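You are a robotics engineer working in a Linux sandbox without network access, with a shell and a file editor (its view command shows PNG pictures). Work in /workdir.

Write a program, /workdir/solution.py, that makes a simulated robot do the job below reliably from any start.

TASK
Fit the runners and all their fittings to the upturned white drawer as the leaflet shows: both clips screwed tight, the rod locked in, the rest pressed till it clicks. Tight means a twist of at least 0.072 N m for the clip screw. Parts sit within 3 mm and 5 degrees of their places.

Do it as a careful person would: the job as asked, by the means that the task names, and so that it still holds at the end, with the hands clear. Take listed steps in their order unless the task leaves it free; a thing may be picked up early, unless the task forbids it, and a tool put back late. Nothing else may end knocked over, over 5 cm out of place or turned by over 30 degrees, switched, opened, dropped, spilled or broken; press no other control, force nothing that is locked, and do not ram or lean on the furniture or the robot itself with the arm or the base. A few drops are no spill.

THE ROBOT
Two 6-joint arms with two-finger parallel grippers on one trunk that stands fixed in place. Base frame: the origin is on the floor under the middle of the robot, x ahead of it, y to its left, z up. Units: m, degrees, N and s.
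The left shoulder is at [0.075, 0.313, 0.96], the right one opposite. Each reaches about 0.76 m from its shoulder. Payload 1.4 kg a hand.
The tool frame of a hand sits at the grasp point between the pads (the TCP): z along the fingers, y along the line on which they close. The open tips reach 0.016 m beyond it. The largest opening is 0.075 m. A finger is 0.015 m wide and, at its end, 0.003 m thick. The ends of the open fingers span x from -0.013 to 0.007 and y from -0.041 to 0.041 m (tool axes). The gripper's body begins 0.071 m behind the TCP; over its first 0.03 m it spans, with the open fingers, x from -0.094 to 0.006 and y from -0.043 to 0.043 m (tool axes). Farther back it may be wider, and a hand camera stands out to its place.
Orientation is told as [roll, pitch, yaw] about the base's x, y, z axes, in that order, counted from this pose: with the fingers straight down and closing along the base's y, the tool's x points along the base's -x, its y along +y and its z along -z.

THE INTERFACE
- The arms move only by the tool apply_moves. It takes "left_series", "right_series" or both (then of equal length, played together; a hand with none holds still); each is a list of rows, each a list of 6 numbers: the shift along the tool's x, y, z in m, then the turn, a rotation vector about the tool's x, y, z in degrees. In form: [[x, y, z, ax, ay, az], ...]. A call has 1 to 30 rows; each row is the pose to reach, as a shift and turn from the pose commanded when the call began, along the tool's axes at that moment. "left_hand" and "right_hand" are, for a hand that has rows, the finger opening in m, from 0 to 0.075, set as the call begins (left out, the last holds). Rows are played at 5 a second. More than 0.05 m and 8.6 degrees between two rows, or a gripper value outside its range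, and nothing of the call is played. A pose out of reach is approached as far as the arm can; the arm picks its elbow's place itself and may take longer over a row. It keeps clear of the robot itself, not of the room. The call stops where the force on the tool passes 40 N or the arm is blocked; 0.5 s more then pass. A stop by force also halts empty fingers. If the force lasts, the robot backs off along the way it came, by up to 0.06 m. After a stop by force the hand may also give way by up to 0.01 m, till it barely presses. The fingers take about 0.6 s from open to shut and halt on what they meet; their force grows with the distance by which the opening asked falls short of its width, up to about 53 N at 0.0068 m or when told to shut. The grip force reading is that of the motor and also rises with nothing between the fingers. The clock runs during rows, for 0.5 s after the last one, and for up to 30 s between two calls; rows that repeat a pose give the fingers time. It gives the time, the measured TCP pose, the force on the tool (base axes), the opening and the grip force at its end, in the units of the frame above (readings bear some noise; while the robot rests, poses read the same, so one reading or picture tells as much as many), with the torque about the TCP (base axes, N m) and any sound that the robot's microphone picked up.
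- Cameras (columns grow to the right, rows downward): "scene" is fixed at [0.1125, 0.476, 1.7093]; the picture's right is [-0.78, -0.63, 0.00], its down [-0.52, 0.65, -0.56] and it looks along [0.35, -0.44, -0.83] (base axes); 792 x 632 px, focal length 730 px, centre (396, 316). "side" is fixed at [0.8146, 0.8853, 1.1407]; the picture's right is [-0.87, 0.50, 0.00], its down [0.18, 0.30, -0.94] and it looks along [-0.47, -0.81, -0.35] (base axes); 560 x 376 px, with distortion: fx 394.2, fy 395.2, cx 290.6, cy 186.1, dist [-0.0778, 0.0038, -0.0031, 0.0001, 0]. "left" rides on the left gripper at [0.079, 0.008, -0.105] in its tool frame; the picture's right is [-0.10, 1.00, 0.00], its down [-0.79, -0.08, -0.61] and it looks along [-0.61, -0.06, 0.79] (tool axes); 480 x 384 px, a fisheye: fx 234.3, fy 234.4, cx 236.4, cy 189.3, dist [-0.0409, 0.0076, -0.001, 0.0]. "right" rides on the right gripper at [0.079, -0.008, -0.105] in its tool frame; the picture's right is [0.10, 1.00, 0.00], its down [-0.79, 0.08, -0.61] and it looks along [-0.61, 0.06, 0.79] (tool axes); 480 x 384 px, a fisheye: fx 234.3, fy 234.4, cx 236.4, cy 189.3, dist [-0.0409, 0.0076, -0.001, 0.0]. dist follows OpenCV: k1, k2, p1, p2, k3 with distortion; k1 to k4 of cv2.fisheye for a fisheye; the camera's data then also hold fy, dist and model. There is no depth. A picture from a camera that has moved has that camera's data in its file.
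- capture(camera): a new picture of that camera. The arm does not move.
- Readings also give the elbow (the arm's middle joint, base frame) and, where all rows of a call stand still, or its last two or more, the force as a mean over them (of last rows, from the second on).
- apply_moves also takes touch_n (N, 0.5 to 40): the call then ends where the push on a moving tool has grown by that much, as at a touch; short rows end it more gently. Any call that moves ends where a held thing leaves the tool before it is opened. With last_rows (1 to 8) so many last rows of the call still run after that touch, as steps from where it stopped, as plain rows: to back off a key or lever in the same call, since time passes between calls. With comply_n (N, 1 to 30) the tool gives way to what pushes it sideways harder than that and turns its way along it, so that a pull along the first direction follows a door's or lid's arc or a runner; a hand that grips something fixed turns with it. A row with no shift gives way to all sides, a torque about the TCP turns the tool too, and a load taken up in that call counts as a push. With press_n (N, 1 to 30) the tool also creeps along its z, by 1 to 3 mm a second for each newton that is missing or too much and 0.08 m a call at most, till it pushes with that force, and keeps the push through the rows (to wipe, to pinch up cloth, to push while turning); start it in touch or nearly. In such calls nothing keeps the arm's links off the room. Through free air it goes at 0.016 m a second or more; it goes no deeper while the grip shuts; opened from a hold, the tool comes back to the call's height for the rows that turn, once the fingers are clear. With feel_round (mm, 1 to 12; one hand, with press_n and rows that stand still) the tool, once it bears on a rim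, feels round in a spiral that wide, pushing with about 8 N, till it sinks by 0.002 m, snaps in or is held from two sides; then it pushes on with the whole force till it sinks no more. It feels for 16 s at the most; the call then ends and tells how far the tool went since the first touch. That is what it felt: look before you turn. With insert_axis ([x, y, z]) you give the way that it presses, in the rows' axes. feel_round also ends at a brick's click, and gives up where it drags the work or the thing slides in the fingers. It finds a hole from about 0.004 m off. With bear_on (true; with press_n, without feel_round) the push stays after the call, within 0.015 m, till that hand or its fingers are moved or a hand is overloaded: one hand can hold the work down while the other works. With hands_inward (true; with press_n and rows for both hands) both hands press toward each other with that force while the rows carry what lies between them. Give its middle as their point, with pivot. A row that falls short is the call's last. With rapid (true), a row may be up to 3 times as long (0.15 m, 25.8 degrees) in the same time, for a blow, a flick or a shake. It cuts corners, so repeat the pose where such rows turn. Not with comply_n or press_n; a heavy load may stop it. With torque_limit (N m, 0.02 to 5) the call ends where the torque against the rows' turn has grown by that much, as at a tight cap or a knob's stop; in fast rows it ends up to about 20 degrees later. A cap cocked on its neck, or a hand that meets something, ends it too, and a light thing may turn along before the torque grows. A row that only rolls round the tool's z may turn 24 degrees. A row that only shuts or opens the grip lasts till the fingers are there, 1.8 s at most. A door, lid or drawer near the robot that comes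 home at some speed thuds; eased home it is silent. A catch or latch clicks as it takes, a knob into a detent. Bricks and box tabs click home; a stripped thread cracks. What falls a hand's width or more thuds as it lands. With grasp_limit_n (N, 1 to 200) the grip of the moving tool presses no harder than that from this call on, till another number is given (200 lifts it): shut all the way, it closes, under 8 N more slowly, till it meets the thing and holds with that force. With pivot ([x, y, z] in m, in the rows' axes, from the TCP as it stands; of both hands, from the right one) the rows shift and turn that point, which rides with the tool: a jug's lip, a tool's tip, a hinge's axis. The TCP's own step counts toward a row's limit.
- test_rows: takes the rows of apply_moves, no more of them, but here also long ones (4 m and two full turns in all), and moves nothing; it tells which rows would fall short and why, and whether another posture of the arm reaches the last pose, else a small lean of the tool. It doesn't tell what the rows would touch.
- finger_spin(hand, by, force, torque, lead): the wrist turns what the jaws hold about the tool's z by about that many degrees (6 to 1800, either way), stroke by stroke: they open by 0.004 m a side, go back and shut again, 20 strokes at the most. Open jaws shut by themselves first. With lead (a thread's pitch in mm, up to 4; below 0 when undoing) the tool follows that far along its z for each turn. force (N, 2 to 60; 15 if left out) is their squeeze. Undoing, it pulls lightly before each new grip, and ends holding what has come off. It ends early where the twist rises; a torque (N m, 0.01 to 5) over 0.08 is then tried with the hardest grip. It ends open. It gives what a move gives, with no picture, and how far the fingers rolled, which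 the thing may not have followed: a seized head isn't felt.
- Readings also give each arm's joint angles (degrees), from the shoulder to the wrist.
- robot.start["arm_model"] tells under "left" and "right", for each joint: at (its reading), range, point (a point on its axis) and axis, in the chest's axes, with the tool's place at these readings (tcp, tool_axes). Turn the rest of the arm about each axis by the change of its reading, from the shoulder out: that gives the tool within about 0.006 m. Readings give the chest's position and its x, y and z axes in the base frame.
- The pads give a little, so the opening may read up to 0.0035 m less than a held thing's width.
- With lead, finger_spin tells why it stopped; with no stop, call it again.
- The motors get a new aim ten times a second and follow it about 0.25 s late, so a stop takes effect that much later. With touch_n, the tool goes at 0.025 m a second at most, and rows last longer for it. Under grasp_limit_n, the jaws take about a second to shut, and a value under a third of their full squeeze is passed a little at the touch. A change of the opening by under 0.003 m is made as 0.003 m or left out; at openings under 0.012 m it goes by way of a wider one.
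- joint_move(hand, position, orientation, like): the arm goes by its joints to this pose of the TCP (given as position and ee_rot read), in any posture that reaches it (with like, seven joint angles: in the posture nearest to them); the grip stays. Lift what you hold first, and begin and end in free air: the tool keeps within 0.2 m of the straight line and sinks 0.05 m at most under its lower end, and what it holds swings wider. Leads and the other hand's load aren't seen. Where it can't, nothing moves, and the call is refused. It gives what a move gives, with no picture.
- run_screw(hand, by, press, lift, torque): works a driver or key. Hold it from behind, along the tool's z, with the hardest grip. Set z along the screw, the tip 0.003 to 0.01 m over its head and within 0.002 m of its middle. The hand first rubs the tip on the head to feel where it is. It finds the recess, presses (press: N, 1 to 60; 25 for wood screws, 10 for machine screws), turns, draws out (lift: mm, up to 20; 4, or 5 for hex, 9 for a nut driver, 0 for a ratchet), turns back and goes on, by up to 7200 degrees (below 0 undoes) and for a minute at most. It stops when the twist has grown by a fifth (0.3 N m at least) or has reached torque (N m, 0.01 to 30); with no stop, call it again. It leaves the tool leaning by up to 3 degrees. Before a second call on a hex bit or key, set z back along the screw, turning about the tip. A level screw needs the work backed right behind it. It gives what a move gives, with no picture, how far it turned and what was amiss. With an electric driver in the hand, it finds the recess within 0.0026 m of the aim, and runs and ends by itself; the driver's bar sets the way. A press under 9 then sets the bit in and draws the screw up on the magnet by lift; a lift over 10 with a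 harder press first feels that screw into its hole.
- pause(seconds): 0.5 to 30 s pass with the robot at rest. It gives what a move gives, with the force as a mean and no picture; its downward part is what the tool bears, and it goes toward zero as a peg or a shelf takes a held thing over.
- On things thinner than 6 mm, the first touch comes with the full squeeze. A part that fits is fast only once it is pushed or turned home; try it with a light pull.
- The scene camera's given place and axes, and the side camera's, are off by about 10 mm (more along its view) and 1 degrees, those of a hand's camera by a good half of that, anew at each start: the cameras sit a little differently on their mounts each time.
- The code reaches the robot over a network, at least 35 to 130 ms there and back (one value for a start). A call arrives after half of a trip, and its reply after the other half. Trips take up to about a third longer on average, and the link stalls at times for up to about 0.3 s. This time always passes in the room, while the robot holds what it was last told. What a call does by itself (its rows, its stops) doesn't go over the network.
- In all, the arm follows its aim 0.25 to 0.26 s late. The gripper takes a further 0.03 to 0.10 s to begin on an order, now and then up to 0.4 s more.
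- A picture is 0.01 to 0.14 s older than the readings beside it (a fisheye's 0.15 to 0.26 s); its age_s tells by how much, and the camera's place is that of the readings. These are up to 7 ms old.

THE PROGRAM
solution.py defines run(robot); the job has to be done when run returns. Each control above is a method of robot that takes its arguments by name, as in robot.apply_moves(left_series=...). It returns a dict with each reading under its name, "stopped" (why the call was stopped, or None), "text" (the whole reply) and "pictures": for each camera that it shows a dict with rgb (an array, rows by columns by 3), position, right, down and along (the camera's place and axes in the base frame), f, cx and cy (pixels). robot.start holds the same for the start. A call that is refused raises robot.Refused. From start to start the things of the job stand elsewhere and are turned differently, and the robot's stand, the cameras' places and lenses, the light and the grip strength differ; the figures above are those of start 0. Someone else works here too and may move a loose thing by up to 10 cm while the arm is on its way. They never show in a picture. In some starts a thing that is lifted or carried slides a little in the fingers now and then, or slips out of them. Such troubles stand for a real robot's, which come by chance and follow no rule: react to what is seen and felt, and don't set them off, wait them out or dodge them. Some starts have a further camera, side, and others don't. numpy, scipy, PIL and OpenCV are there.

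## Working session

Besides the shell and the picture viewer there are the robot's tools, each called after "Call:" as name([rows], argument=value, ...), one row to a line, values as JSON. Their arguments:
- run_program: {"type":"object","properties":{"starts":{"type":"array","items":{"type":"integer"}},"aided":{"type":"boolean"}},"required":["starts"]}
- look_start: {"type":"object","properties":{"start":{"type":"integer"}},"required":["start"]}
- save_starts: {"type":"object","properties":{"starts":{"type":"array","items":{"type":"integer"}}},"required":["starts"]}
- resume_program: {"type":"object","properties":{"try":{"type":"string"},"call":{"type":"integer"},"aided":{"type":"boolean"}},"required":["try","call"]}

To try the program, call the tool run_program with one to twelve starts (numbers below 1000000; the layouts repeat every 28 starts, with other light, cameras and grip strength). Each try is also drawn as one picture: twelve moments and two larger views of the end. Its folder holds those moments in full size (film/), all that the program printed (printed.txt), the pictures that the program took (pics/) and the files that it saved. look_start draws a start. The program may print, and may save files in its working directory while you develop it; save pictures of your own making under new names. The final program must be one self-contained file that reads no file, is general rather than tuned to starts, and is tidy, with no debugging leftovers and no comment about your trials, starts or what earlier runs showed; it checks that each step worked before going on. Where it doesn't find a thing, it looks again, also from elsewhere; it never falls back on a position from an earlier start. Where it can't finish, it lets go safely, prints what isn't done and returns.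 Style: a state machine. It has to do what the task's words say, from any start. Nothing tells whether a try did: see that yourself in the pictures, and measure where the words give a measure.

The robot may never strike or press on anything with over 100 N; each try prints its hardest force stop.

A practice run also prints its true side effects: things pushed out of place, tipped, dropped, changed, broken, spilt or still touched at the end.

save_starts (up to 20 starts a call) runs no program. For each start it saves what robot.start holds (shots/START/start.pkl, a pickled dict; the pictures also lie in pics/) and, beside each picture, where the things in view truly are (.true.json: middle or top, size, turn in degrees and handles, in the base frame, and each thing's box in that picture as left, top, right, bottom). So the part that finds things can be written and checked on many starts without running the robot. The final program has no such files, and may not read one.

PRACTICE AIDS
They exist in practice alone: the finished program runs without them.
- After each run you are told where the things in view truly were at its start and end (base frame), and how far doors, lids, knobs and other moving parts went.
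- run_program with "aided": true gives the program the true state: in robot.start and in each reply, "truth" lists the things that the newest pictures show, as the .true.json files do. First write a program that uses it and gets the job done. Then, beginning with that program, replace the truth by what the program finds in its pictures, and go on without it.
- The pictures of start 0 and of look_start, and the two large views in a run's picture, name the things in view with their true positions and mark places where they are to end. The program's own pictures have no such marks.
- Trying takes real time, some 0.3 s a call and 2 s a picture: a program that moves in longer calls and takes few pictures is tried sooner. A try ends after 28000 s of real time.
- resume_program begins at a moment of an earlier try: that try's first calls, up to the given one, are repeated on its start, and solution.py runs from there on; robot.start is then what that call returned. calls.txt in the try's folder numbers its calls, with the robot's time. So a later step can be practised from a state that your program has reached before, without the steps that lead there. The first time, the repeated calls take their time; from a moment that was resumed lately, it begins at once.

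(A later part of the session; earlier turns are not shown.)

```bash
cd /workdir && cat src/c_vision.py src/d_models.py
```

```text
# ---------------------------------------------------------------- pictures and edge fitting

class View:
    """A picture with its lens and the camera's pose T; own holds the bodies that ride with the camera."""

    def __init__(self, picture):
        self.rgb = np.asarray(picture['rgb'], np.float32)
        self.height, self.width = self.rgb.shape[:2]
        self.focal = vec(picture['f'], picture.get('fy', picture['f']))
        self.middle = vec(picture['cx'], picture['cy'])
        self.model = picture.get('model', 'pinhole')
        self.dist = np.asarray(picture.get('dist', np.zeros(5)), float)
        axes = np.array([picture[k] for k in ('right', 'down', 'along')], float).T
        self.T = pose(Rotation.from_matrix(axes).as_matrix(), picture['position'])
        self.own, self.others = [], []
        self.gain = np.ones(3, np.float32)
        self._slopes = {}

    def slopes(self, sigma):
        if sigma not in self._slopes:
            soft = cv2.GaussianBlur(self.rgb, (0, 0), sigma)
            self._slopes[sigma] = [cv2.Scharr(soft, -1, dx, 1 - dx, scale=1 / 32) for dx in (1, 0)]
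        return self._slopes[sigma]

    def _bent(self, a):
        k, a2 = self.dist, a * a
        return a * (1 + a2 * (k[0] + a2 * (k[1] + a2 * (k[2] + a2 * k[3]))))

    def _distort(self, u):
        k1, k2, p1, p2, k3 = self.dist
        x, y = u[:, 0], u[:, 1]
        r2 = np.minimum(x * x + y * y, 2.0)
        s = 1 + r2 * (k1 + r2 * (k2 + r2 * k3))
        return np.c_[x * s + 2 * p1 * x * y + p2 * (r2 + 2 * x * x), y * s + p1 * (r2 + 2 * y * y) + 2 * p2 * x * y]

    def project(self, points):
        c = (np.atleast_2d(points) - self.T[:3, 3]) @ self.T[:3, :3]
        if self.model == 'fisheye':
            r = np.maximum(np.hypot(c[:, 0], c[:, 1]), 1e-9)
            u = c[:, :2] * (self._bent(np.minimum(np.arctan2(r, c[:, 2]), 1.8)) / r)[:, None]
        else:
            u = self._distort(c[:, :2] / np.maximum(c[:, 2:], 1e-4))
        return u * self.focal + self.middle

    def rays(self, pixels):
        u = (np.atleast_2d(pixels) - self.middle) / self.focal
        if self.model == 'fisheye':
            r = np.maximum(np.hypot(u[:, 0], u[:, 1]), 1e-9)
            a = r.copy()
            for _ in range(6):
                a += r - self._bent(a)
            c = np.c_[u * (np.sin(a) / r)[:, None], np.cos(a)]
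        else:
            v = u.copy()
            for _ in range(6):
                v += u - self._distort(v)
            c = np.c_[v, np.ones(len(v))]
            c /= np.linalg.norm(c, axis=1, keepdims=True)
        return c @ self.T[:3, :3].T

    def inside(self, pixels, margin=3):
        x, y = pixels[:, 0], pixels[:, 1]
        ok = (x > margin) & (y > margin) & (x < self.width - 1 - margin) & (y < self.height - 1 - margin)
        if self.model == 'fisheye':
            ok &= np.hypot(x - self.middle[0], y - self.middle[1]) < 1.05 * self.focal[0] - margin
        return ok

    def riders(self):
        return [b.moved(self.T) for b in self.own] + self.others

    def sample(self, image, pixels, how=cv2.INTER_LINEAR):
        p = np.asarray(pixels, np.float32)
        return cv2.remap(image, p[..., 0], p[..., 1], how, borderMode=cv2.BORDER_REPLICATE)


def shade(paint, normal):
    """The colour that a face of this paint and facing is expected to show."""
    return COLOURS[paint] * (0.68 + 0.32 * normal[:, 2:3]).astype(np.float32)


class Edges:
    """The edge points of the moving bodies that a view should show, with the colours on both sides."""

    def __init__(self, view, moving, fixed, most=900):
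        eye = view.T[:3, 3]
        points, tangents, ids = [], [], []
        for b, body in enumerate(moving):
            s, R = body.shape, body.T[:3, :3]
            to_eye = (eye - body.T[:3, 3]) @ R - s.points
            f1, f2 = (to_eye * s.n1).sum(1) > 0, (to_eye * s.n2).sum(1) > 0
            keep = np.flatnonzero((f1 != f2) | (f1 & s.crease))
            points.append(apply(body.T, s.points[keep]))
            tangents.append(s.tangents[keep] @ R.T)
            ids.append(np.c_[np.full(len(keep), b), s.owner[keep], keep])
        P, tangent, ids = np.vstack(points), np.vstack(tangents), np.vstack(ids)
        px, dist = view.project(P), np.linalg.norm(P - eye, axis=1)
        along = view.project(P + 1e-4 * tangent) - px
        length = np.linalg.norm(along, axis=1)
        keep = np.flatnonzero(view.inside(px) & (length > 0.2e-4 * view.focal[0] / dist))
        cell = np.c_[px[keep] // 2, np.arctan2(along[keep, 1], along[keep, 0]) % math.pi // 0.8, dist[keep] // 0.004]
        keep = keep[np.unique(cell @ [1, 1e3, 1e6, 1e7], return_index=True)[1]]
        if len(keep) > 2 * most:
            keep = np.random.default_rng(0).choice(keep, 2 * most, replace=False)
        P, tangent, ids, px, dist = P[keep], tangent[keep], ids[keep], px[keep], dist[keep]
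        normal = np.c_[-along[keep, 1], along[keep, 0]] / length[keep, None]
        offsets = vec(-0.35, 0.35, -2.2, 2.2)
        rays = view.rays((px[None] + offsets[:, None, None] * normal[None]).reshape(-1, 2))
        met = cast(eye, rays, list(moving) + list(fixed))
        depth, which, part, paint = (m.reshape(4, -1) for m in met[:4])
        facing = met[4].reshape(4, -1, 3)
        slack = 0.0003 + 2.0 * dist / view.focal[0]
        mine = (which[:2] == ids[:, 0]) & (part[:2] == ids[:, 1]) & (np.abs(depth[:2] - dist) < slack)
        seen = mine.any(0) & (depth[:2] > dist - slack).all(0)
        dull = (paint == PAINT['hand']) | (paint == PAINT['black'])
        alike = lambda i, j: (paint[i] == paint[j]) & ((facing[i] * facing[j]).sum(1) > 0.8) | dull[i] & dull[j]
        keep = np.flatnonzero(seen & ~alike(2, 3) & ~(alike(0, 1) & (alike(0, 2) | alike(1, 3))))
        self.view, self.P, self.tangent, self.ids = view, P[keep], tangent[keep], ids[keep]
        self.paints = paint[2:, keep]
        self.colours = [shade(paint[i, keep], facing[i, keep]) * view.gain for i in (2, 3)]
        step = self.colours[1] - self.colours[0]
        size = np.linalg.norm(step, axis=1)
        self.signed = (size > 0.22 * np.linalg.norm(self.colours[0] + self.colours[1], axis=1) / 2) \
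            & ((self.paints > 0).all(0) | (self.paints == PAINT['hand']).any(0))
        self.step = np.where(self.signed[:, None], step / np.maximum(size, 1e-6)[:, None], 0.577).astype(np.float32)
        self.crease = self.paints[0] == self.paints[1]
        self.clean = ((paint[0] == paint[2]) & (paint[1] == paint[3]))[keep]
        self.weight = np.where(self.clean, 1.0, 0.3) * np.where(self.crease, 0.5, 1.0)

    def __len__(self):
        return len(self.P)

    def place(self, M):
        P = apply(M, self.P)
        px = self.view.project(P)
        along = self.view.project(P + 1e-4 * self.tangent @ M[:3, :3].T) - px
        along /= np.maximum(np.linalg.norm(along, axis=1, keepdims=True), 1e-9)
        return P, px, np.c_[-along[:, 1], along[:, 0]]

    def response(self, pixels, normal, sigma):
        """How strongly the picture shows each expected edge at these pixels (points by places)."""
        gx, gy = (self.view.sample(g, pixels) for g in self.view.slopes(sigma))
        n = normal.astype(np.float32)[:, None, None, :]
        across, along = gx * n[..., 0] + gy * n[..., 1], gy * n[..., 0] - gx * n[..., 1]
        size = np.sqrt((across * across).sum(2))
        signed = (across * self.step[:, None]).sum(2)
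        value = np.where(self.signed[:, None], size * np.clip(2.5 * signed / (size + 1e-6) + 0.25, 0, 1), size)
        return value, np.maximum(value - np.sqrt((along * along).sum(2)), 0)

    def search(self, M, reach):
        """The nearest convincing edge across each point: its pixel, normal and weight."""
        _, px, normal = self.place(M)
        s = np.arange(-math.ceil(reach) - 1, math.ceil(reach) + 1.1, 0.5)
        value, pure = self.response(px[:, None] + s[None, :, None] * normal[:, None], normal, 0.7)
        mid = value[:, 2:-2]
        peak = (mid >= value[:, 1:-3]) & (mid > value[:, 3:-1])
        merit = pure[:, 2:-2] ** 2 / (pure[:, 2:-2] ** 2 + (4.0 * self.view.gain.mean()) ** 2)
        rank = peak * merit * (1 + 0.02 * np.minimum(mid, 25)) * np.exp(-0.5 * (s[2:-2] / (0.7 * reach)) ** 2)
        best, i = rank.argmax(1), np.arange(len(px))
        a, b, c = value[i, best], value[i, best + 2], value[i, best + 4]
        offset = s[best + 2] + np.clip(0.5 * (a - c) / np.minimum(a - 2 * b + c, -1e-6), -0.5, 0.5)
        found = px + offset[:, None] * normal
        return found, normal, merit[i, best] * peak[i, best] * self.view.inside(found, 2)

    def linear(self, M, found, normal, centre):
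        """Misses in pixels, and their change with a shift and a turn about centre."""
        P = apply(M, self.P)
        px = self.view.project(P)
        G = np.stack([((self.view.project(P + 1e-5 * e) - px) * normal).sum(1) for e in np.eye(3)], 1) / 1e-5
        return ((found - px) * normal).sum(1), np.hstack([G, np.cross(P - centre, G)])


def nudge(x, centre):
    R = exp3(x[3:])
    return pose(R, centre + x[:3] - R @ centre)


def offset_of(M, centre):
    return np.r_[apply(M, centre) - centre, log3(M[:3, :3])]


def stiffness(shift, degrees, R=np.eye(3)):
    """A prior's information matrix from its spreads along and about the axes of R."""
    spread = np.r_[np.broadcast_to(shift, 3), np.radians(np.broadcast_to(degrees, 3))]
    B = np.kron(np.eye(2), R)
    return B @ np.diag(spread ** -2.0) @ B.T


class Fit:
    """The rigid motion M that lays the moving bodies' edges on those of the pictures."""

    def __init__(self, views, moving, fixed, centre, prior, start=None, reaches=(6, 4, 2.5, 1.5), most=900):
        M = np.eye(4) if start is None else start
        self.M, self.score, self.count, self.covariance = M, 0.0, 0, np.linalg.inv(prior)
        sets, basis = [], None
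        for reach in reaches:
            if basis is None or self._drift(sets, M @ inv(basis)) > 1.0:
                now, basis = [b.moved(M) for b in moving], M
                sets = [e for e in (Edges(v, now, fixed + v.riders(), most) for v in views) if len(e) > 3]
            if not sets:
                return
            found = [e.search(M @ inv(basis), reach) for e in sets]
            for width in (0.5 * reach, 0.3 * reach, 0.25 * reach):
                H, g = prior.copy(), -prior @ offset_of(M, centre)
                pivot, misses = apply(M, centre), []
                for e, (px, normal, merit) in zip(sets, found):
                    miss, J = e.linear(M @ inv(basis), px, normal, pivot)
                    w = merit * e.weight / (1 + (miss / max(width, 0.5)) ** 2) ** 2
                    w = w / (0.35 ** 2 * (2 + len(e) / 40))
                    H += J.T @ (J * w[:, None])
                    g += J.T @ (w * miss)
                    misses.append(miss)
                M = nudge(np.linalg.solve(H, g), pivot) @ M
        self.M, self.sets, self.covariance = M, sets, np.linalg.inv(H)
        self.agree = [f[2] * np.exp(-0.5 * (miss / 0.7) ** 2) for f, miss in zip(found, misses)]
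        self.count = sum(len(e) for e in sets)
        self.score = float(sum(a @ e.weight for a, e in zip(self.agree, sets)) / sum(e.weight.sum() for e in sets))

    @staticmethod
    def _drift(sets, M):
        return max(np.abs(e.view.project(apply(M, e.P)) - e.view.project(e.P)).max() for e in sets)


def best_swings(view, moving, fixed, reach, rolls=(0,), keep=1):
    """Turns of the bodies about the camera that best lay their edges on the picture's, found by trying."""
    edges = Edges(view, moving, fixed + view.riders(), 250)
    if len(edges) < 8:
        return [np.eye(4)]
    s = np.arange(-reach, reach + 0.1, 2.0) / view.focal[0]
    grid = np.array([[a, b, math.radians(r)] for r in rolls for a in s for b in s])
    _, px, normal = edges.place(np.eye(4))
    eye, axes = view.T[:3, 3], view.T[:3, :3]
    flow = np.stack([(edges.place(nudge(np.r_[0, 0, 0, 0.01 * axes[:, k]], eye))[1] - px) / 0.01 for k in range(3)], 1)
    pure = edges.response(px[:, None] + grid @ flow, normal, 1.4)[1]
    total = edges.weight @ (pure ** 2 / (pure ** 2 + (4.0 * view.gain.mean()) ** 2))
    swings = []
    for _ in range(keep):
        best = grid[total.argmax()]
        swings.append(nudge(np.r_[0, 0, 0, axes @ best], eye))
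        total[np.abs(grid - best)[:, :2].max(1) < 5 / view.focal[0]] = -1
    return swings


# ---------------------------------------------------------------- the job's things, in mm
# The board frame has its origin on the table under the middle of the board, with x away from the robot.
# A part's frame has its origin on the face that bears when the part is home, with z up and x as the board's.

BOARD_TOP, FLOOR_TOP = 18, 85
CLIP_AT, RUNNER_AT = vec(-88, 72, FLOOR_TOP), vec(0, 114, FLOOR_TOP)
CLIP_TOP, RUNNER_TOP = CLIP_AT + vec(0, 0, 12), RUNNER_AT + vec(0, 0, 22)
CLIP_PEGS, RUNNER_PEGS = [(-4, -17), (-18, 18)], [(-80, 4), (80, 4)]


def clip_solids(side):
    return [box('black', -11, 26, -26, 26, 0, 12), box('black', -26, -11, -9, 26, 0, 12),
            round_hole('deep', -12, 0, 2.4, 12), round_hole('deep', 12, 12, 3.1, 12),
            slot_hole('deep', 14, -14, 14.8, 5.7, 12)] + [peg('black', x, y, 2.8, -6, 0, sides=12) for x, y in CLIP_PEGS]


def screw_solids(side):
    return [lathe('steel', 0, 0, [(4.5, 0), (4.5, 3), (3.6, 4)], sides=16), peg('steel', 0, 0, 2, -18, 0, sides=12)]


def wheel_solids(side):
    return [peg('grey', 0, 0, 10.8, 0, 9.8), peg('grey', 0, 0, 2.8, -7, 0, sides=12)]


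def lever_solids(side):
    return [soft_box('red', -21, 21, -7, 7, 0, 9.7, 1.2), soft_box('red', 13, 21, -7, 7, 6, 17.6, 1.2),
            box('red', -6, 8, -2.5, 2.5, -7, 0)]


def runner_solids(side):
    holes = [round_hole('deep', -100, 0, 3.2, 21.8), slot_hole('deep', 0, 0, 30.8, 5.8, 21.8),
             slot_hole('deep', 94, 0, 14.6, 5.8, 21.8)]
    lugs = [box('steel', x - 15, x + 15, 11, 13, 21.8, 37.5) for x in (-59, 59)]
    return [box('steel', -117, 117, -13, 13, 0, 21.8)] + holes + lugs \
        + [peg('steel', x, y, 2.8, -6, 0, sides=12) for x, y in RUNNER_PEGS]


def damper_solids(side):
    return [soft_box('blue', -26, 26, -8, 8, 0, 15.7, 1.5), box('blue', -21, 9, -2.5, 2.5, -6, 0),
            peg('steel', 0, 8, 1.7, -42, -26, 0, 10), box('ivory', -47, -42, -4.8, 4.8, 2.5, 13.5)]


def buffer_solids(side):
    return [lathe('black', 0, 0, [(7.8, 0), (7.8, 11), (7, 13), (5, 14)]), peg('black', 0, 0, 2.8, -7, 0, sides=12)]


def bearing_solids(side):
    paint = 'ivory' if side > 0 else 'black'
    return [box(paint, -13.8, -4.6, -10.8, 10.8, 0, 21.6), box(paint, 4.6, 13.8, -10.8, 10.8, 0, 21.6),
            box(paint, -4.6, 4.6, -10.8, 10.8, 0, 7.5), box(paint, -7, 7, -2.5, 2.5, -6, 0)]


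def rod_solids(side):
    return [peg('steel', 0, 0, 4.1, -124, 124, 0, 12)] + [peg('grey', 0, 0, 9.6, x - 4, x + 4, 0, 16) for x in (-97, 97)]


def lock_solids(side):
    return [soft_box('orange', -14, 14, -11, 11, 0, 8.6, 1), box('orange', -4, 4, -10, 10, -5, 0)]


class Kind:
    """A kind of part, as it lies on the left side: its places, what it goes into and how deep."""

    def __init__(self, name, solids, slot, seat, host, depth, folds):
        self.name, self.solids, self.slot, self.seat = name, solids, slot, seat
        self.host, self.depth, self.folds = host, depth * MM, folds


ROUND = 0
KINDS = {k.name: k for k in (
    Kind('clip', clip_solids, vec(-115, 285, BOARD_TOP), CLIP_AT, 'drawer', 6, 1),
    Kind('screw', screw_solids, vec(-135, 345, BOARD_TOP + 8), CLIP_TOP + vec(-12, 0, 0), 'clip', 18, ROUND),
    Kind('wheel', wheel_solids, vec(-80, 345, BOARD_TOP), CLIP_TOP + vec(12, 12, 0), 'clip', 7, ROUND),
    Kind('lever', lever_solids, vec(-31, 285, BOARD_TOP), CLIP_TOP + vec(13, -14, 0), 'clip', 7, 1),
    Kind('runner', runner_solids, vec(0, 212, BOARD_TOP), RUNNER_AT, 'drawer', 6, 1),
    Kind('damper', damper_solids, vec(76, 275, BOARD_TOP), RUNNER_TOP + vec(6, 0, 0), 'runner', 6, 1),
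    Kind('buffer', buffer_solids, vec(-25, 345, BOARD_TOP), RUNNER_TOP + vec(-100, 0, 0), 'runner', 7, ROUND),
    Kind('bearing', bearing_solids, vec(40, 330, BOARD_TOP), RUNNER_TOP + vec(94, 0, 0), 'runner', 6, 2),
    Kind('rod', rod_solids, vec(0, 395, 36), vec(94, 0, RUNNER_TOP[2] + 12), 'bearing', 14, 2),
    Kind('lock', lock_solids, vec(105, 330, BOARD_TOP), RUNNER_TOP + vec(94, 0, 22), 'bearing', 5, 2))}


def both_sides(solids):
    return solids + mirrored(solids, -1)


def table_solids():
    return [box('table', -208, 520, -605, 590, -30, 0)]


def board_solids():
    top = BOARD_TOP
    stops = [box('block', 96, 137.5, 140.5, 152.5, top, 29.5), box('block', -132, -102, 155.7, 167.7, top, 29.5),
             box('block', -145.5, -133.7, 130, 167.7, top, 29.5)]
    slots = [slot_hole('pit', 105, 330, 8.6, 20, top), slot_hole('pit', -30, 285, 14.8, 5.8, top),
             slot_hole('pit', 70, 275, 30.8, 5.8, top), slot_hole('pit', 40, 330, 14.8, 5.8, top),
             round_hole('pit', -80, 345, 3.1, top), round_hole('pit', -25, 345, 3.1, top), round_hole('pit', -135, 345, 2.3, top)]
    slots += [round_hole('pit', x - 115, y + 285, 3.1, top) for x, y in CLIP_PEGS]
    slots += [round_hole('pit', x, y + 212, 3.1, top) for x, y in RUNNER_PEGS]
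    cradle = [box('block', x - 5, x + 5, 395 + a, 395 + b, top, 37.5) for x in (-60, 60) for a, b in ((4.6, 10), (-10, -4.6))]
    return [box('board', -175, 175, -430, 430, 0, top)] + both_sides(stops + slots) + cradle


def driver_solids():
    y, z = -395, 33
    rails = [box('block', -105, 100, y + a, y + a + 5, BOARD_TOP, 25) for a in (-23, 18)]
    return rails + [peg('yellow', y, z, 15, -108, -92, 0, 12), lathe('black', y, z, [(17, -92), (17, -55), (13, -25)], 0, 12),
                    peg('yellow', y, z, 13, -25, -2, 0, 12), peg('steel', y, z, 3, -2, 100, 0, 8)]


def drawer_solids():
    holes = [round_hole('bore', *(CLIP_AT[:2] + at), 3.1, FLOOR_TOP) for at in CLIP_PEGS]
    holes += [round_hole('bore', *(RUNNER_AT[:2] + at), 3.1, FLOOR_TOP) for at in RUNNER_PEGS]
    half = [box('white', -115, 125, 127.8, 140, BOARD_TOP, 98), round_hole('bore', -100, 72, 2.3, FLOOR_TOP)] + holes
    return [box('white', -115, 125, -127.8, 127.8, BOARD_TOP, FLOOR_TOP), box('white', 112.6, 125, -96.2, 96.2, FLOOR_TOP, 98),
            box('walnut', -132.8, -114.9, -154.8, 154.8, BOARD_TOP, 110)] + both_sides(half)


# ---------------------------------------------------------------- the gripper, in mm and in its tool frame

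FINGER = [(9.6, 6.6, -3.9, 0, 0, 2.5, 3.4), (8, 6.4, -5.6, 0, 0, 3.1, 3.8), (-4, 6.7, -16.3, 0.6, -0.1, 5, 5.7),
          (-18, 7, -29, 1.5, 0.8, 7.4, 8.2), (-34, 7.3, -43, 2.7, 1.7, 13.9, 14.9), (-48, 7.1, -58.5, 3.4, 3.3, 20, 20.6),
          (-62, 9.4, -95, 5.6, 4.7, 22.8, 25.7), (-71, 3.9, -92.8, 7.5, 8.9, 25, 23.5)]
TIP, WIDEST = 11.3 * MM, 0.075


def finger_solids():
    """A finger whose pad lies in the plane y = 0."""
    rings = [[[near, a, z], [far, b, z], [near, c, z], [far, d, z]] for z, near, far, a, b, c, d in FINGER]
    return [('hand', np.array(upper + lower, float)) for upper, lower in zip(rings, rings[1:])]


def palm_solids():
    return [box('hand', -84, -2, -39, 39, -91.5, -76.7), peg('hand', -44, 0, 28.4, -165, -91.5, sides=12)]


class Gripper:
    """The bodies of a hand and the place where its camera is meant to sit."""

    def __init__(self, hand):
        self.side = side = SIGN[hand]
        slide = lambda x0, x1: [box('hand', x0, x1, -35, 20, -77, -70.6)]
        self.fingers = [Shape(mirrored(finger_solids() + slide(-41.7, 5.7), side), 2),
                        Shape(mirrored(finger_solids() + slide(-93.7, -46.3), -side), 2)]
        self.palm = Shape(palm_solids(), 3)
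        along = unit(vec(-0.6085, -0.06 * side, 0.7914))
        right = unit(np.cross(along, EZ))
        self.camera = pose(np.c_[right, np.cross(along, right), along], (0.0794, 0.0078 * side, -0.1047))

    def bodies(self, opening, T=np.eye(4)):
        half = self.side * opening / 2
        return [Body(self.fingers[0], T @ pose(None, (0, half, 0))), Body(self.fingers[1], T @ pose(None, (0, -half, 0))),
                Body(self.palm, T)]
```

```bash
cd /workdir && cat src/e_arm.py src/f_scene.py src/x_dev.py src/x_ins.py
```

```text
# ---------------------------------------------------------------- one arm

PLAY = np.radians([0.35, 1.2, 0.9, 0.7, 0.55, 0.6])
SPRING = vec(80, 80, 80, 10, 10, 10)
SHAKE = PLAY * vec(1, -1, 1, -1, 1, 1)


class Calibration:
    """Learns how far the true tool pose, in the board frame, lies from the one that is read."""

    SPREAD = np.r_[[0.015] * 3, np.radians([1.0] * 3), np.radians([0.6, 1.0, 1.0, 3.5, 2.0, 1.5]), [0.003, 0.003, 0.005],
                   np.radians([1.0] * 3), np.radians([0.08] * 6), np.radians([1.5, 1.5, 4.0, 2.0])]
    USUAL = np.r_[np.zeros(7), np.radians([0.0] * 5), 0, 0, 0.004, np.zeros(3),
                  np.radians([0.22, 0.08, 0.03, 0.08, 0.13, 0.08, 2.0, -1.0, 5.0, 2.5])]
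    LOCAL = np.r_[[0.0006] * 3, np.radians([0.12] * 3)]

    def __init__(self, hand, board):
        self.hand, self.board = hand, board
        self.x = np.r_[self.USUAL, np.zeros(6)]
        self.P = np.diag(np.r_[self.SPREAD, self.LOCAL] ** 2)
        self.last = None

    def _kept(self, q):
        return 0.0 if self.last is None else math.exp(-norm(q - self.last) / 0.5)

    def _features(self, T, lag):
        q = solve(self.hand, T)[0]
        _, points, axes = chain(self.hand, q)
        J, R, none = jacobian(self.hand, q), T[:3, :3], np.zeros((3, 3))
        weight = (np.cross(apply(T, vec(-0.03, 0, -0.1)) - points, -EZ) * axes).sum(1)
        lever = np.cross(np.eye(3), T[:3, 3] - vec(0.4, 0.2 * SIGN[self.hand], 0.8)).T
        return q, np.hstack([np.r_[np.eye(3), none], np.r_[lever, np.eye(3)], J, np.r_[R, none], np.r_[none, R],
                             J * np.tanh(lag / PLAY), (J * weight)[:, 1:5]])

    def error(self, T, lag=np.zeros(6)):
        q, F = self._features(T, lag)
        return F @ self.x[:-6] + self._kept(q) * self.x[-6:]

    def doubt(self, T):
        q, F = self._features(T, np.zeros(6))
        return F @ self.P[:-6, :-6] @ F.T + np.diag(self.LOCAL ** 2)

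    def true(self, read, lag=np.zeros(6)):
        e = self.error(read, lag)
        return inv(self.board) @ pose(exp3(e[3:]) @ read[:3, :3], read[:3, 3] + e[:3])

    def reading(self, T):
        """The reading at which the tool truly has the pose T."""
        goal = read = self.board @ T
        for _ in range(3):
            e = self.error(read)
            read = pose(exp3(-e[3:]) @ goal[:3, :3], goal[:3, 3] - e[:3])
        return read

    def learn(self, read, lag, T, covariance):
        q, F = self._features(read, lag)
        kept = self._kept(q)
        fade = np.r_[np.ones(len(self.x) - 6), [kept] * 6]
        self.x, self.P = self.x * fade, self.P * np.outer(fade, fade)
        self.P[-6:, -6:] += np.diag(self.LOCAL ** 2 * (1.03 - kept ** 2))
        seen = self.board @ T
        H = np.c_[F, np.eye(6)]
        miss = np.r_[seen[:3, 3] - read[:3, 3], log3(seen[:3, :3] @ read[:3, :3].T)] - H @ self.x
        gain = self.P @ H.T @ np.linalg.inv(H @ self.P @ H.T + covariance)
        self.x, self.P, self.last = self.x + gain @ miss, self.P - gain @ H @ self.P, q


class Arm:
    """Moves one hand. Its joints are soft springs with friction, so fine moves shake them loose."""

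    def __init__(self, robot, hand, board):
        self.robot, self.hand, self.side = robot, hand, SIGN[hand]
        self.gripper, self.calibration = Gripper(hand), Calibration(hand, board)
        self.mount = self.gripper.camera
        self.opening, self.heard = WIDEST, []
        self.take(robot.start)
        self.command = self.read

    def take(self, reply):
        self.reply, self.read = reply, read_pose(self.hand, reply)
        self.q = solve(self.hand, self.read)[0]
        self.width, self.squeeze = reply[self.hand + '_grip_width'], reply[self.hand + '_grasp_force']
        self.force = np.array(reply.get(self.hand + '_mean force', reply[self.hand + '_ft_force']))

    def lag(self):
        return np.clip(self.q - solve(self.hand, self.command)[0], -2 * PLAY, 2 * PLAY)

    def pose(self):
        return self.calibration.true(self.read, self.lag())

    def joints_for(self, T):
        return solve(self.hand, self.calibration.reading(T))[0]

    def play(self, path, opening=None, **options):
        """Commands these joint angles in turn, one a row; tells whether all were played."""
        poses = []
        for q in path:
            T, before = forward(self.hand, q), poses[-1] if poses else self.command
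            shift, swing = gap(before, T)
            n = int(max(shift / 0.048, swing / 8.3)) + 1
            poses += [blend(before, T, (i + 1) / n) for i in range(n)]
        if opening is not None:
            self.opening = options[self.hand + '_hand'] = float(np.clip(opening, 0, WIDEST))
        for first in range(0, len(poses), 30):
            rows = poses[first:first + 30]
            self.take(self.robot.apply_moves(**{self.hand + '_series': rows_of(self.command, rows)}, **options))
            self.command = self.read if self.reply['stopped'] else rows[-1]
            if self.reply['stopped']:
                return False
        return True

    def hold(self, rows=1, opening=None, **options):
        return self.play([solve(self.hand, self.command)[0]] * rows, opening, **options)

    def glide(self, goals, opening=None, rest=2, pace=1.0):
        """Goes through these joint angles, straight in joint space."""
        path, q = [], solve(self.hand, self.command)[0]
        for goal in goals:
            middle = [forward(self.hand, q + (goal - q) * s) for s in (0, 0.5, 1)]
            shift, swing = np.add(gap(*middle[:2]), gap(*middle[1:]))
            n = int(max(shift / 0.04, swing / 7.5, np.abs(goal - q).max() / 0.2) / pace) + 1
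            path += [q + (goal - q) * (i + 1) / n for i in range(n)]
            q = goal
        return self.play(path + [q] * rest, opening)

    @staticmethod
    def shaken(centres, first=1.5, last=0.7):
        """Rows that swing every joint about these centres by about its friction's play."""
        sizes = np.linspace(first, last, len(centres))
        return [q + (-1) ** i * size * SHAKE for i, (q, size) in enumerate(zip(centres, sizes)) for _ in (0, 1)]

    def settle(self, T, swings=6, opening=None):
        """Comes to rest at the true pose T in free air, with no friction left in the joints."""
        q = self.joints_for(T)
        done = self.play(self.shaken([q] * swings) + [q], opening)
        self.command = self.read
        return done

    def view(self):
        view = View(self.robot.capture(camera=self.hand)['pictures'][self.hand])
        view.T = self.pose() @ self.mount
        view.own = self.gripper.bodies(self.width, inv(self.mount))
        return view

    def find_mount(self, picture):
        """Takes the camera's true place on the gripper from the outlines of the fingers."""
        view = View(picture)
        view.T = self.gripper.camera
        bodies = self.gripper.bodies(self.width)
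        fits = [Fit([view], bodies, [], view.T[:3, 3], stiffness(0.003, 0.5), start, (10, 8, 6, 4, 2, 1.5))
                for start in best_swings(view, bodies, [], 16, keep=3)]
        self.mount = inv(max(fits, key=lambda fit: fit.score).M) @ view.T

# ---------------------------------------------------------------- what is known of the scene

class Part:
    """One part: where it belongs, where it is (T) and in what state."""

    def __init__(self, kind, hand):
        self.kind, self.hand, self.side = kind, hand, SIGN[hand]
        self.name = kind.name if kind.name == 'rod' else f'{hand} {kind.name}'
        self.shape = Shape(mirrored(kind.solids(self.side), self.side), 3 if kind.name in ('runner', 'rod') else 1.5)
        flip = vec(1, self.side, 1) * MM
        self.slot = pose(None, kind.slot * flip)
        self.seat = pose(turn(EZ, 90) if kind.name == 'rod' else None, kind.seat * flip)
        self.T, self.state = self.slot, 'slot'

    def body(self, T=None):
        return Body(self.shape, self.T if T is None else T, self.name)


class Scene:
    def __init__(self):
        self.table = Body(Shape(table_solids(), 20), np.eye(4), 'table')
        self.board = Body(Shape(board_solids(), 4), np.eye(4), 'board')
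        self.driver = Body(Shape(driver_solids(), 10), np.eye(4), 'driver')
        self.drawer = Body(Shape(drawer_solids(), 3), np.eye(4), 'drawer')
        self.parts = [Part(kind, hand) for kind in KINDS.values() for hand in SIGN if (kind.name, hand) != ('rod', 'right')]

    def part(self, kind, hand):
        return next(p for p in self.parts if p.kind.name == kind and p.hand == hand)

    def bodies(self, *states, without=None):
        return [p.body() for p in self.parts if p.state in states and p is not without]

    def landmarks(self, without=None):
        return [self.board, self.drawer] + self.bodies('slot', 'home', without=without)

    def surroundings(self, without=None):
        return [self.table, self.driver] + self.bodies('loose', without=without)

    def locate(self, view, covariance, without=None):
        """Corrects a view's pose by the board and what is fixed on it; covariance is about the camera's place."""
        moving, fixed, eye = self.landmarks(without), self.surroundings(without), view.T[:3, 3]
        prior = np.linalg.inv(covariance)
        spread = view.focal[0] * (math.sqrt(np.trace(covariance[3:, 3:])) + math.sqrt(np.trace(covariance[:3, :3])) / 0.2)
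        best = Fit([view], moving, fixed, eye, prior, None, (4, 2.5, 1.5)) if spread < 8 else None
        if best is None or best.score < 0.5:
            rolls = (-4, -2, 0, 2, 4) if spread > 12 else (0,)
            for start in best_swings(view, moving, fixed, min(max(2 * spread, 10), 36), rolls, 3):
                fit = Fit([view], moving, fixed, eye, prior / 4, start, (10, 8, 6, 4, 2.5, 1.5))
                best = fit if best is None or fit.score > best.score else best
                if best.score > 0.6:
                    break
        return best


def about(covariance, old, new):
    """The covariance of a shift and turn about one point, told about another."""
    A = np.eye(6)
    A[:3, 3:] = np.cross(np.eye(3), new - old).T
    return A @ covariance @ A.T


def look(arm, scene, without=None):
    """A picture from the hand whose pose is found from the scene; the arm learns from it."""
    view, tool = arm.view(), arm.pose()
    eye = view.T[:3, 3]
    fit = scene.locate(view, 4 * about(arm.calibration.doubt(arm.read), tool[:3, 3], eye), without)
    view.placed = fit.score > 0.42 and fit.count > 60
    view.score = fit.score
    if view.placed:
        view.T = inv(fit.M) @ view.T
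        tool = view.T @ inv(arm.mount)
        arm.calibration.learn(arm.read, arm.lag(), tool, about(fit.covariance, eye, tool[:3, 3]))
    view.tool = tool
    return view

import pickle,os
np.set_printoptions(precision=2,suppress=True,linewidth=200)
LOG=open('log.txt','w',buffering=1)
def log(*a): print(*a,file=LOG)
NAMES={'clip':'locking clip','screw':'clip screw','wheel':'height wheel','lever':'release lever','runner':'runner','damper':'soft close damper','buffer':'end buffer','bearing':'rod bearing','rod':'pinion rod','lock':'rod lock'}
def true_board(robot):
    t=[t for t in robot.start['truth'] if t['name']=='right runner'][0]['centre']
    return pose(None,(t[0],t[1]+0.212,0.72))
class Spy:
    def __init__(s,robot): s.r=robot;s.start=robot.start;s.Refused=robot.Refused;s.n=0;s.truth=robot.start.get('truth');s.t=0
    def __getattr__(s,name):
        def call(**k):
            r=getattr(s.r,name)(**k);s.n+=1;s.t=r.get('t',s.t)
            if r.get('truth'): s.truth=r['truth']
            extra={a:b for a,b in r.items() if a not in('text','pictures','truth','t','taken') and not a.startswith(('left_','right_','chest')) and 'joints allow' not in a and b}
            if extra: log(f'   #{s.n} t={s.t:.0f}',name,extra)
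            return r
        return call
def told(robot,board,part,near):
    L=[t for t in robot.truth if NAMES[part.kind.name] in t['name']]
    if not L: return None
    t=min(L,key=lambda t:norm(t['centre']-board[:3,3]-near))
    return ((t['centre']-board[:3,3])*1e3).round(0),t['yaw'],t['tilt'],((np.array(t['foot_top_z'])-.72)*1e3).round(0)
def off(A,B): return np.r_[(A-B)[:3,3]*1e3,np.degrees(log3(A[:3,:3]@B[:3,:3].T))]

GRASP={'clip':(0,vec(8,0,2),52),'wheel':(0,vec(0,0,2),22),'lever':(0,vec(1,0,2),14),'runner':(0,vec(0,0,14),26),'damper':(0,vec(-6,0,5),16),'buffer':(0,vec(0,0,3),16),'bearing':(90,vec(0,0,9),28),'lock':(0,vec(0,0,1.5),22),'screw':(0,vec(0,0,0),9)}
def run(robot):
    robot=Spy(robot);board=true_board(robot);scene=Scene();mode=int(os.getcwd().split('start')[1])//28
    arms={h:Arm(robot,h,board) for h in SIGN}
    for p in scene.parts:
        t=told(robot,board,p,p.slot[:3,3])
        if t is not None and norm(t[0][:2]*MM-p.slot[:2,3])>0.02 and (p.side>0 or p.kind.name in('wheel','buffer')): p.state='lost'
    for h,a in arms.items():
        a.find_mount(robot.start['pictures'][h]);a.glide([solve(h,pose(DOWN,[0.25,0.45*a.side,0.95]))[0]])
    h='left';a=arms[h]
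    for x,y,yaw in((-0.03,0.3,0),(0.02,0.1,40),(-0.06,0.1,-40)):
        a.glide([a.joints_for(pose(turn(EZ,yaw)@DOWN,(x,y,0.19)))]);T=a.pose();v=look(a,scene);log('cal',round(v.score,2),off(v.tool,T))
    for kind in('clip','wheel','lever','runner','damper','buffer','bearing'):
        p=scene.part(kind,h)
        if p.state!='slot': continue
        yaw,tip,width=GRASP[kind];R=turn(EY,-12)@turn(EZ,yaw)@DOWN if yaw==0 else turn(EZ,yaw)@DOWN
        G=pose(R,tip*MM-TIP*R[:,2]);log('==',kind,robot.t)
        T=p.T@G;up=lambda T,d:shifted(T,vec(0,0,d))
        high=lambda T:up(T,0.175-T[2,3])
        a.glide([a.joints_for(high(a.pose())),a.joints_for(high(T)),a.joints_for(up(T,0.035))],opening=width*MM+0.02)
        X=a.pose();v=look(a,scene);log('hover',round(v.score,2),off(v.tool,X))
        a.settle(up(T,0.02));a.glide([a.joints_for(up(T,0.003))],rest=0);a.settle(up(T,0.001));v=look(a,scene);log('at',round(v.score,2),off(v.tool,T))
        a.hold(6,opening=0);v=look(a,scene);log('shut',round(v.score,2),off(v.tool,T),a.width,a.squeeze)
        held=inv(v.tool)@p.T;p.state='held'
        T0=v.tool;a.play(a.shaken([a.joints_for(up(T0,d)) for d in(0.004,0.008,0.013,0.02)],1.2,1));a.glide([a.joints_for(high(T0))])
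        v=look(a,scene);b=p.body(v.tool@held);F=Fit([v],[b],scene.landmarks()+scene.surroundings(),b.centre(),stiffness(0.0005,1))
        log('lifted',round(v.score,2),round(F.score,2),off(F.M@b.T,b.T),told(robot,board,p,b.centre()),b.centre()*1e3)
        goal=lambda d:up(p.seat,d)@inv(held);D=p.kind.depth
        a.glide([a.joints_for(high(goal(0))),a.joints_for(goal(D+0.012))]);a.settle(goal(D+0.008));v=look(a,scene);log('over',round(v.score,2),off(v.tool@held,p.seat))
        a.settle(goal(D+0.003),10);v=look(a,scene);log('over',round(v.score,2),off(v.tool@held,p.seat),told(robot,board,p,p.seat[:3,3]))
        def state(tag):
            v=look(a,scene);log(tag,round(v.score,2),off(v.tool@held,p.seat),'kin',off(a.pose()@held,p.seat)[:3],'F',a.force,told(robot,board,p,p.seat[:3,3]))
        if mode==0:
            def pushed(f):
                q=a.joints_for(goal(0.002));J=jacobian(h,q);at=(goal(0.002)@held)[:3,3]-goal(0.002)[:3,3]
                return q+J.T@np.r_[-f*EZ,np.cross(at,-f*EZ)]/SPRING
            a.play(a.shaken([a.joints_for(goal(d)) for d in np.linspace(D+0.002,0.002,6)]+[pushed(2)]*4,1.4,1.3));state('down')
            f0=2
            for f in(6,12,20,30):
                a.play(a.shaken([pushed(x) for x in np.linspace(f0,f,4)],1.3,1.1)+[pushed(f)]*2);f0=f;state(f'push{f}')
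            a.glide([pushed(0)])
        else:
            ax=[float(x) for x in a.pose()[:3,:3].T@-EZ]
            a.hold(3,press_n=25,feel_round=4,insert_axis=ax);log(a.reply['text'][:0]);state('felt')
            for k in range(2):
                a.glide([a.q+0*PLAY]) if 0 else None
            C=a.read;a.command=shifted(C,vec(0,0,-0.04));a.glide([solve(h,C)[0]]);log('relax',a.force)
        a.hold(4,opening=width*MM+0.012);T=a.pose()
        a.glide([a.joints_for(up(T,0.02)),a.joints_for(up(T,0.06))]);a.settle(up(T,0.06));p.T,p.state=p.seat,'home';v=look(a,scene);log('after',round(v.score,2),told(robot,board,p,p.seat[:3,3]))
```

```bash
cd /workdir && cat runs/013_start38/log.txt | grep -v "stops so far" | cut -c1-220 | head -70; ls runs/013_start10/pics | wc -l; ls runs/013_start10/pics | head -30; cat tools/m.py tools/dev.py; cat build.sh
```

```text
cal 0.68 [-0.89 -0.5   3.17  0.02 -2.56  0.07]
   #5 t=11 apply_moves {'left hand out of reach, approached as far as the arm can': 'row 5 (row 5: joint 4 at its end (1 is at the shoulder); short by 0.022 m and 4.0 degrees)'}
cal 0.71 [-1.22 -0.88  0.23 -0.02 -0.16 -1.05]
cal 0.66 [-0.02  0.24 -0.83  0.52 -0.14  1.03]
== clip 14.4
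hover 0.67 [-0.75  0.01  0.49  0.15 -0.09  0.39]
at 0.5 [ 3.54 -0.03  1.79 -0.26 -0.06  0.17]
shut 0.48 [ 3.8  -0.52  1.86 -0.33 -0.12  0.2 ] 0.0514 50.1
lifted 0.6 0.65 [-0.61 -0.18 -1.28 -0.2   2.38 -0.08] (array([-117.,  286.,  152.]), -90.0, 1, array([142., 161.])) [-118.13  286.43  155.55]
over 0.73 [-4.18  0.81 27.84 -0.2   0.51 -0.61]
over 0.73 [ 4.63 -3.08  6.62 -0.58 -0.89  0.39] (array([-83.,  68.,  93.]), -90.0, 10, array([ 80., 107.]))
   #25 t=62 apply_moves {'the left tool went since the first touch': [0.0001, 0.0003, 0.0002]}

felt 0.71 [ 6.04 -3.93  6.36 -3.72 -4.53  0.37] kin [ 6.06 -3.92  6.29] F [-0.77  0.49  9.47] (array([-82.,  68.,  93.]), -90.0, 8, array([ 79., 107.]))
relax [-2.68  3.16 -1.4 ]
after 0.68 (array([-89.,  79.,  93.]), -90.0, 8, array([ 79., 106.]))
== wheel 70.9
hover 0.66 [-0.44  0.31 -0.11 -0.14  0.01  0.13]
at 0.59 [ 0.03 -1.43  1.21  0.06 -0.22 -0.37]
shut 0.6 [ 0.1  -0.8   1.26  0.2  -0.29 -0.32] 0.0206 50.2
lifted 0.68 0.49 [ 0.18 -0.51  0.01  0.13  0.36 -0.01] (array([-80., 344., 159.]), -90.0, 2, array([150., 168.])) [-79.65 345.62 158.79]
over 0.68 [-2.15  2.93 13.48  0.31  0.36  0.09]
over 0.68 [ 1.9  -0.2  11.93 -0.02 -0.19  0.03] (array([-74.,  83., 111.]), -90.0, 2, array([102., 119.]))
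   #48 t=118 apply_moves {'the left tool went since the first touch': [0.0005, -0.0001, -0.0005]}

felt 0.67 [ 7.18 -4.58  8.76 -4.31 -4.92 -0.29] kin [ 7.28 -4.37  8.65] F [ 0.2  -0.18  9.28] (array([-69.,  79., 107.]), -90.0, 6, array([ 98., 117.]))
relax [-3.35  2.8  -2.  ]
after 0.7 (array([-78., 103., 107.]), -84.0, 46, array([ 91., 123.]))
== lever 127.0
hover 0.66 [-0.04  1.16 -0.12 -0.01  0.01  0.11]
at 0.64 [ 1.32  0.16  3.79 -0.34 -0.36 -0.03]
shut 0.63 [ 1.61  0.13  3.83 -0.37 -0.36 -0.02] 0.0129 49.9
lifted 0.63 0.54 [ 0.32 -0.08  0.07  0.02  0.87  0.23] (array([-33., 286., 158.]), -90.0, 1, array([145., 171.])) [-33.35 285.77 157.9 ]
over 0.68 [ 0.16 -0.42 12.64  0.35 -0.02 -0.29]
over 0.65 [-0.17  0.29 10.52  0.04 -0.08  0.25] (array([-75.,  58., 113.]), -90.0, 0, array([100., 126.]))
   #71 t=160 apply_moves {'stopped': 'stopped in row 3 (left hand): it sank and bears again, or is held from two sides; the commanded pose is now the measured one', 'the left tool went since the first touch': [0.0021, -0

felt 0.68 [ 3.94 -7.07 -4.92 -2.42 -1.68 -0.02] kin [ 3.94 -7.08 -4.97] F [ 0.66 -0.91  6.74] (array([-71.,  51.,  98.]), -90.0, 3, array([ 84., 111.]))
relax [-0.05  0.36 -3.11]
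after 0.67 (array([-75.,  55.,  97.]), -90.0, 0, array([ 85., 110.]))
== runner 168.5
hover 0.64 [ 0.19  0.64  0.35  0.07 -0.02  0.07]
at 0.62 [ 0.66 -0.12  3.59 -0.09 -0.02 -0.12]
shut 0.63 [ 0.79  0.07  3.59 -0.05 -0.06 -0.09] 0.0252 49.7
lifted 0.58 0.66 [ 0.19  0.05 -0.1  -0.    0.   -0.1 ] (array([ -5., 214., 149.]), -90.0, 1, array([124., 174.])) [ -4.69 213.57 148.69]
over 0.59 [-5.76  1.   14.8   0.04  1.01 -0.4 ]
over 0.58 [-4.09  0.32 13.77  0.13  0.54 -0.17] (array([ -4., 114., 115.]), -90.0, 6, array([ 81., 149.]))
   #94 t=214 apply_moves {'the left tool went since the first touch': [0.0007, 0.0001, -0.0011]}

felt 0.55 [ 0.91 -1.28 13.46 -2.83 -7.66  0.14] kin [ 0.93 -1.28 13.46] F [ 1.5  -0.71  7.42] (array([ -2., 114., 115.]), -90.0, 6, array([ 81., 149.]))
relax [-2.4   0.71 -3.65]
after 0.61 (array([-21., 115., 115.]), -91.0, 6, array([ 80., 151.]))
== damper 222.4
hover 0.65 [ 0.14  0.63  0.33  0.   -0.08  0.09]
at 0.59 [ 3.73 -1.27  7.97 -0.38 -1.04 -0.06]
shut 0.59 [ 3.59 -0.95  7.96 -0.37 -0.99 -0.1 ] 0.0147 50.1
lifted 0.62 0.42 [-0.14 -0.18 -0.27  0.28  0.36  0.3 ] (array([ 67., 275., 146.]), -90.0, 3, array([133., 158.])) [ 67.31 275.32 145.43]
over 0.59 [-6.34 -3.95 19.79 -0.54  1.17 -0.7 ]
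over 0.58 [-5.73 -3.89 19.94 -0.9   0.36 -0.31] (array([-11., 109., 132.]), -91.0, 1, array([121., 144.]))
   #117 t=268 apply_moves {'the left tool went since the first touch': [0.001, -0.0004, 0.0002]}

felt 0.6 [-3.6  -5.1  20.61 -2.65 -2.61  0.52] kin [-3.64 -5.31 20.61] F [-1.44 -0.32 10.04] (array([ -8., 108., 132.]), -90.0, 2, array([120., 144.]))
relax [-6.29  4.79 -2.09]
after 0.58 (array([-26.,  36.,  93.]), 178.0, 90, array([ 85., 101.]))
== buffer 276.2
hover 0.61 [ 0.19 -0.34  0.07  0.01 -0.01  0.08]
at 0.54 [-2.15 -0.01  0.82 -0.06  0.22 -0.01]
shut 0.56 [-2.14 -0.08  0.86 -0.01  0.15  0.03] 0.0126 49.8
lifted 0.55 0.58 [ 0.33  0.04  0.26  0.02 -0.3   0.  ] (array([-24., 345., 157.]), -90.0, 0, array([147., 168.])) [-24.15 345.59 157.62]
over 0.62 [ 4.54 -2.67 29.95 -1.06 -1.43 -0.48]
182
000_left.json
000_left.png
000_right.json
000_right.png
000_scene.json
000_scene.png
000_side.json
000_side.png
005_left.json
005_left.png
008_left.json
008_left.png
010_left.json
010_left.png
013_left.json
013_left.png
018_left.json
018_left.png
020_left.json
020_left.png
024_left.json
024_left.png
028_left.json
028_left.png
031_left.json
031_left.png
033_left.json
033_left.png
036_left.json
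036_left.png
import cv2,sys,numpy as np
# montage: out cols scale files...
out,cols,sc=sys.argv[1],int(sys.argv[2]),float(sys.argv[3])
ims=[]
for f in sys.argv[4:]:
    crop=None
    if ':' in f: f,c=f.split(':'); crop=list(map(int,c.split(',')))
    im=cv2.imread(f)
    if crop: im=im[crop[1]:crop[3],crop[0]:crop[2]]
    im=cv2.resize(im,None,fx=sc,fy=sc,interpolation=cv2.INTER_CUBIC if sc>1 else cv2.INTER_AREA)
    cv2.putText(im,f.split('/')[-1][:-4] if 'shots' not in f else f.split('/')[1],(3,14),0,0.5,(0,255,0),1)
    ims.append(im)
h=max(i.shape[0] for i in ims);w=max(i.shape[1] for i in ims)
rows=(len(ims)+cols-1)//cols
M=np.zeros((rows*h,cols*w,3),np.uint8)
for k,i in enumerate(ims): M[k//cols*h:k//cols*h+i.shape[0],k%cols*w:k%cols*w+i.shape[1]]=i
cv2.imwrite(out,M)
import sys,json,glob,pickle,os
def load(*names):
    src=''.join(open(f'/workdir/src/{n}.py').read() for n in names)
    open('/tmp/_all.py','w').write(src)
    g=sys._getframe(1).f_globals
    exec(compile(src,'/tmp/_all.py','exec'),g)
import cv2,numpy as np
np.set_printoptions(precision=4,suppress=True,linewidth=160)
def pic(f):
    p=json.load(open(f[:-4]+'.json')); p['rgb']=cv2.imread(f)[:,:,::-1].copy(); return p
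def draw(view,sets,sc=2,agree=None,crop=None,gamma=0.7):
    im=(np.clip(view.rgb/np.percentile(view.rgb,99),0,1)**gamma*255).astype(np.uint8)[:,:,::-1]
    x0,y0=0,0
    if crop is not None:
        x0,y0,S=int(crop[0]-crop[2]//2),int(crop[1]-crop[2]//2),crop[2]
        im=cv2.copyMakeBorder(im,400,400,400,400,0)[y0+400:y0+400+S,x0+400:x0+400+S]
    im=cv2.resize(im,None,fx=sc,fy=sc,interpolation=cv2.INTER_CUBIC)
    for k,px in enumerate(sets):
        for i,p in enumerate(px):
            a=1 if agree is None else agree[k][i]
            q=((p-[x0,y0]+0.5)*sc-0.5)*16
            if abs(q).max()<1e6: cv2.circle(im,(int(q[0]),int(q[1])),12,(0,255,0) if a>0.4 else (255,0,255),-1,cv2.LINE_AA,4)
    return im
def grid(ims,cols,out='/workdir/v/a.png'):
    h=max(i.shape[0] for i in ims);w=max(i.shape[1] for i in ims)
    M=np.zeros(((len(ims)+cols-1)//cols*h,cols*w,3),np.uint8)
    for k,i in enumerate(ims): M[k//cols*h:k//cols*h+i.shape[0],k%cols*w:k%cols*w+i.shape[1]]=i
    cv2.imwrite(out,M)
def truth(s):
    return json.load(open(f'/workdir/shots/{s}/pics/000_scene.true.json'))['things']
def centre(s):
    t={x['name']:x['centre'] for x in truth(s%28)}
    r=t['right runner']
    return np.array([r[0],r[1]+0.212,0.72])
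#!/bin/sh
# usage: build.sh module...   (core modules are always included)
cd /workdir/src && cat a_base.py b_shapes.py c_vision.py d_models.py e_arm.py f_scene.py $(for m in "$@"; do echo $m.py; done) > ../solution.py && python -m py_compile ../solution.py
```

```bash
cd /workdir && head -22 runs/013_start10/log.txt | cut -c1-240; head -40 runs/013_start10/calls.txt | cut -c1-200
```

```text
cal 0.67 [-0.88 -0.51  2.87 -0.08 -2.44  0.02]
   #5 t=11 apply_moves {'left hand out of reach, approached as far as the arm can': 'row 5 (row 5: joint 4 at its end (1 is at the shoulder); short by 0.022 m and 4.0 degrees)'}
cal 0.66 [-1.04 -1.66  0.36 -0.12 -0.11 -0.31]
cal 0.66 [-0.17 -0.71 -0.95  0.6   0.02  0.49]
== clip 14.8
hover 0.6 [ 0.19 -1.05  0.15  0.06  0.02 -0.09]
at 0.58 [11.02 20.03 11.63  3.63 -1.96  0.53]
shut 0.63 [10.64  6.97  9.96  1.25 -2.04 -0.16] 0.0359 50.0
lifted 0.58 0.89 [ 0.06 -0.29 -0.67  0.04 -0.94  0.79] (array([-121.,  273.,  141.]), -89.0, 4, array([130., 152.])) [-120.62  274.01  141.73]
over 0.71 [ -4.58 -13.03  24.76  -3.76   0.92  -0.34]
over 0.69 [ 1.48 -3.65  8.25 -0.56 -0.33  0.09] (array([-89.,  68., 103.]), -89.0, 24, array([ 83., 122.]))
down 0.68 [ 1.55  0.38  3.83  0.42 -0.28  0.24] kin [1.45 0.29 3.83] F [-4.8  5.5  3.4] (array([-89.,  72.,  98.]), -88.0, 24, array([ 79., 117.]))
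push6 0.69 [ 1.55  0.48  3.64  0.4  -0.53  0.13] kin [1.67 0.76 3.57] F [-1.3  0.4  5.7] (array([-89.,  72.,  98.]), -89.0, 23, array([ 79., 117.]))
push12 0.69 [ 1.6   0.54  3.56  0.56 -0.61  0.02] kin [1.82 0.98 3.15] F [-2.1  1.2 11.7] (array([-89.,  72.,  98.]), -89.0, 23, array([ 79., 116.]))
push20 0.69 [ 1.63  0.56  3.16  0.89 -0.64 -0.17] kin [1.78 1.11 2.6 ] F [ 1.  -1.8 20.5] (array([-89.,  72.,  97.]), -89.0, 21, array([ 79., 114.]))
push30 0.7 [ 1.62  0.88  1.07  1.4  -0.93 -0.35] kin [ 1.29  2.02 -0.07] F [ 0.7 -2.6 29. ] (array([-88.,  72.,  93.]), -89.0, 11, array([ 79., 106.]))
after 0.64 (array([-86.,  71.,  92.]), -96.0, 8, array([ 79., 104.]))
== wheel 69.2
hover 0.63 [-1.23  0.77 -1.15 -0.22  0.19  0.27]
at 0.58 [ 1.15 -1.13  1.8  -0.18 -0.31 -0.11]
shut 0.57 [ 1.25 -0.96  1.97 -0.06 -0.31 -0.05] 0.0207 49.8
lifted 0.63 0.36 [ 0.05 -0.49  0.05  0.01  0.05  0.01] (array([-80., 345., 156.]), -90.0, 3, array([147., 166.])) [-79.76 345.29 156.07]
1 3.1 s apply_moves
2 6.0 s apply_moves
3 8.7 s apply_moves
4 8.8 s capture
5 11.1 s apply_moves
6 11.2 s capture
7 14.8 s apply_moves
8 14.9 s capture
9 18.8 s apply_moves
10 18.9 s capture
11 22.3 s apply_moves
12 23.5 s apply_moves
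13 26.8 s apply_moves
14 26.9 s capture
15 29.2 s apply_moves
16 29.3 s capture
17 31.6 s apply_moves
18 33.4 s apply_moves
19 33.6 s capture
20 36.2 s apply_moves
21 39.5 s apply_moves
22 39.6 s capture
23 44.6 s apply_moves
24 44.7 s capture
25 49.4 s apply_moves
26 49.5 s capture
27 52.2 s apply_moves
28 52.4 s capture
29 55.0 s apply_moves
30 55.2 s capture
31 57.9 s apply_moves
32 58.0 s capture
33 60.7 s apply_moves
34 60.9 s capture
35 62.6 s apply_moves
36 64.3 s apply_moves
37 65.9 s apply_moves
38 69.2 s apply_moves
39 69.3 s capture
40 72.6 s apply_moves
```

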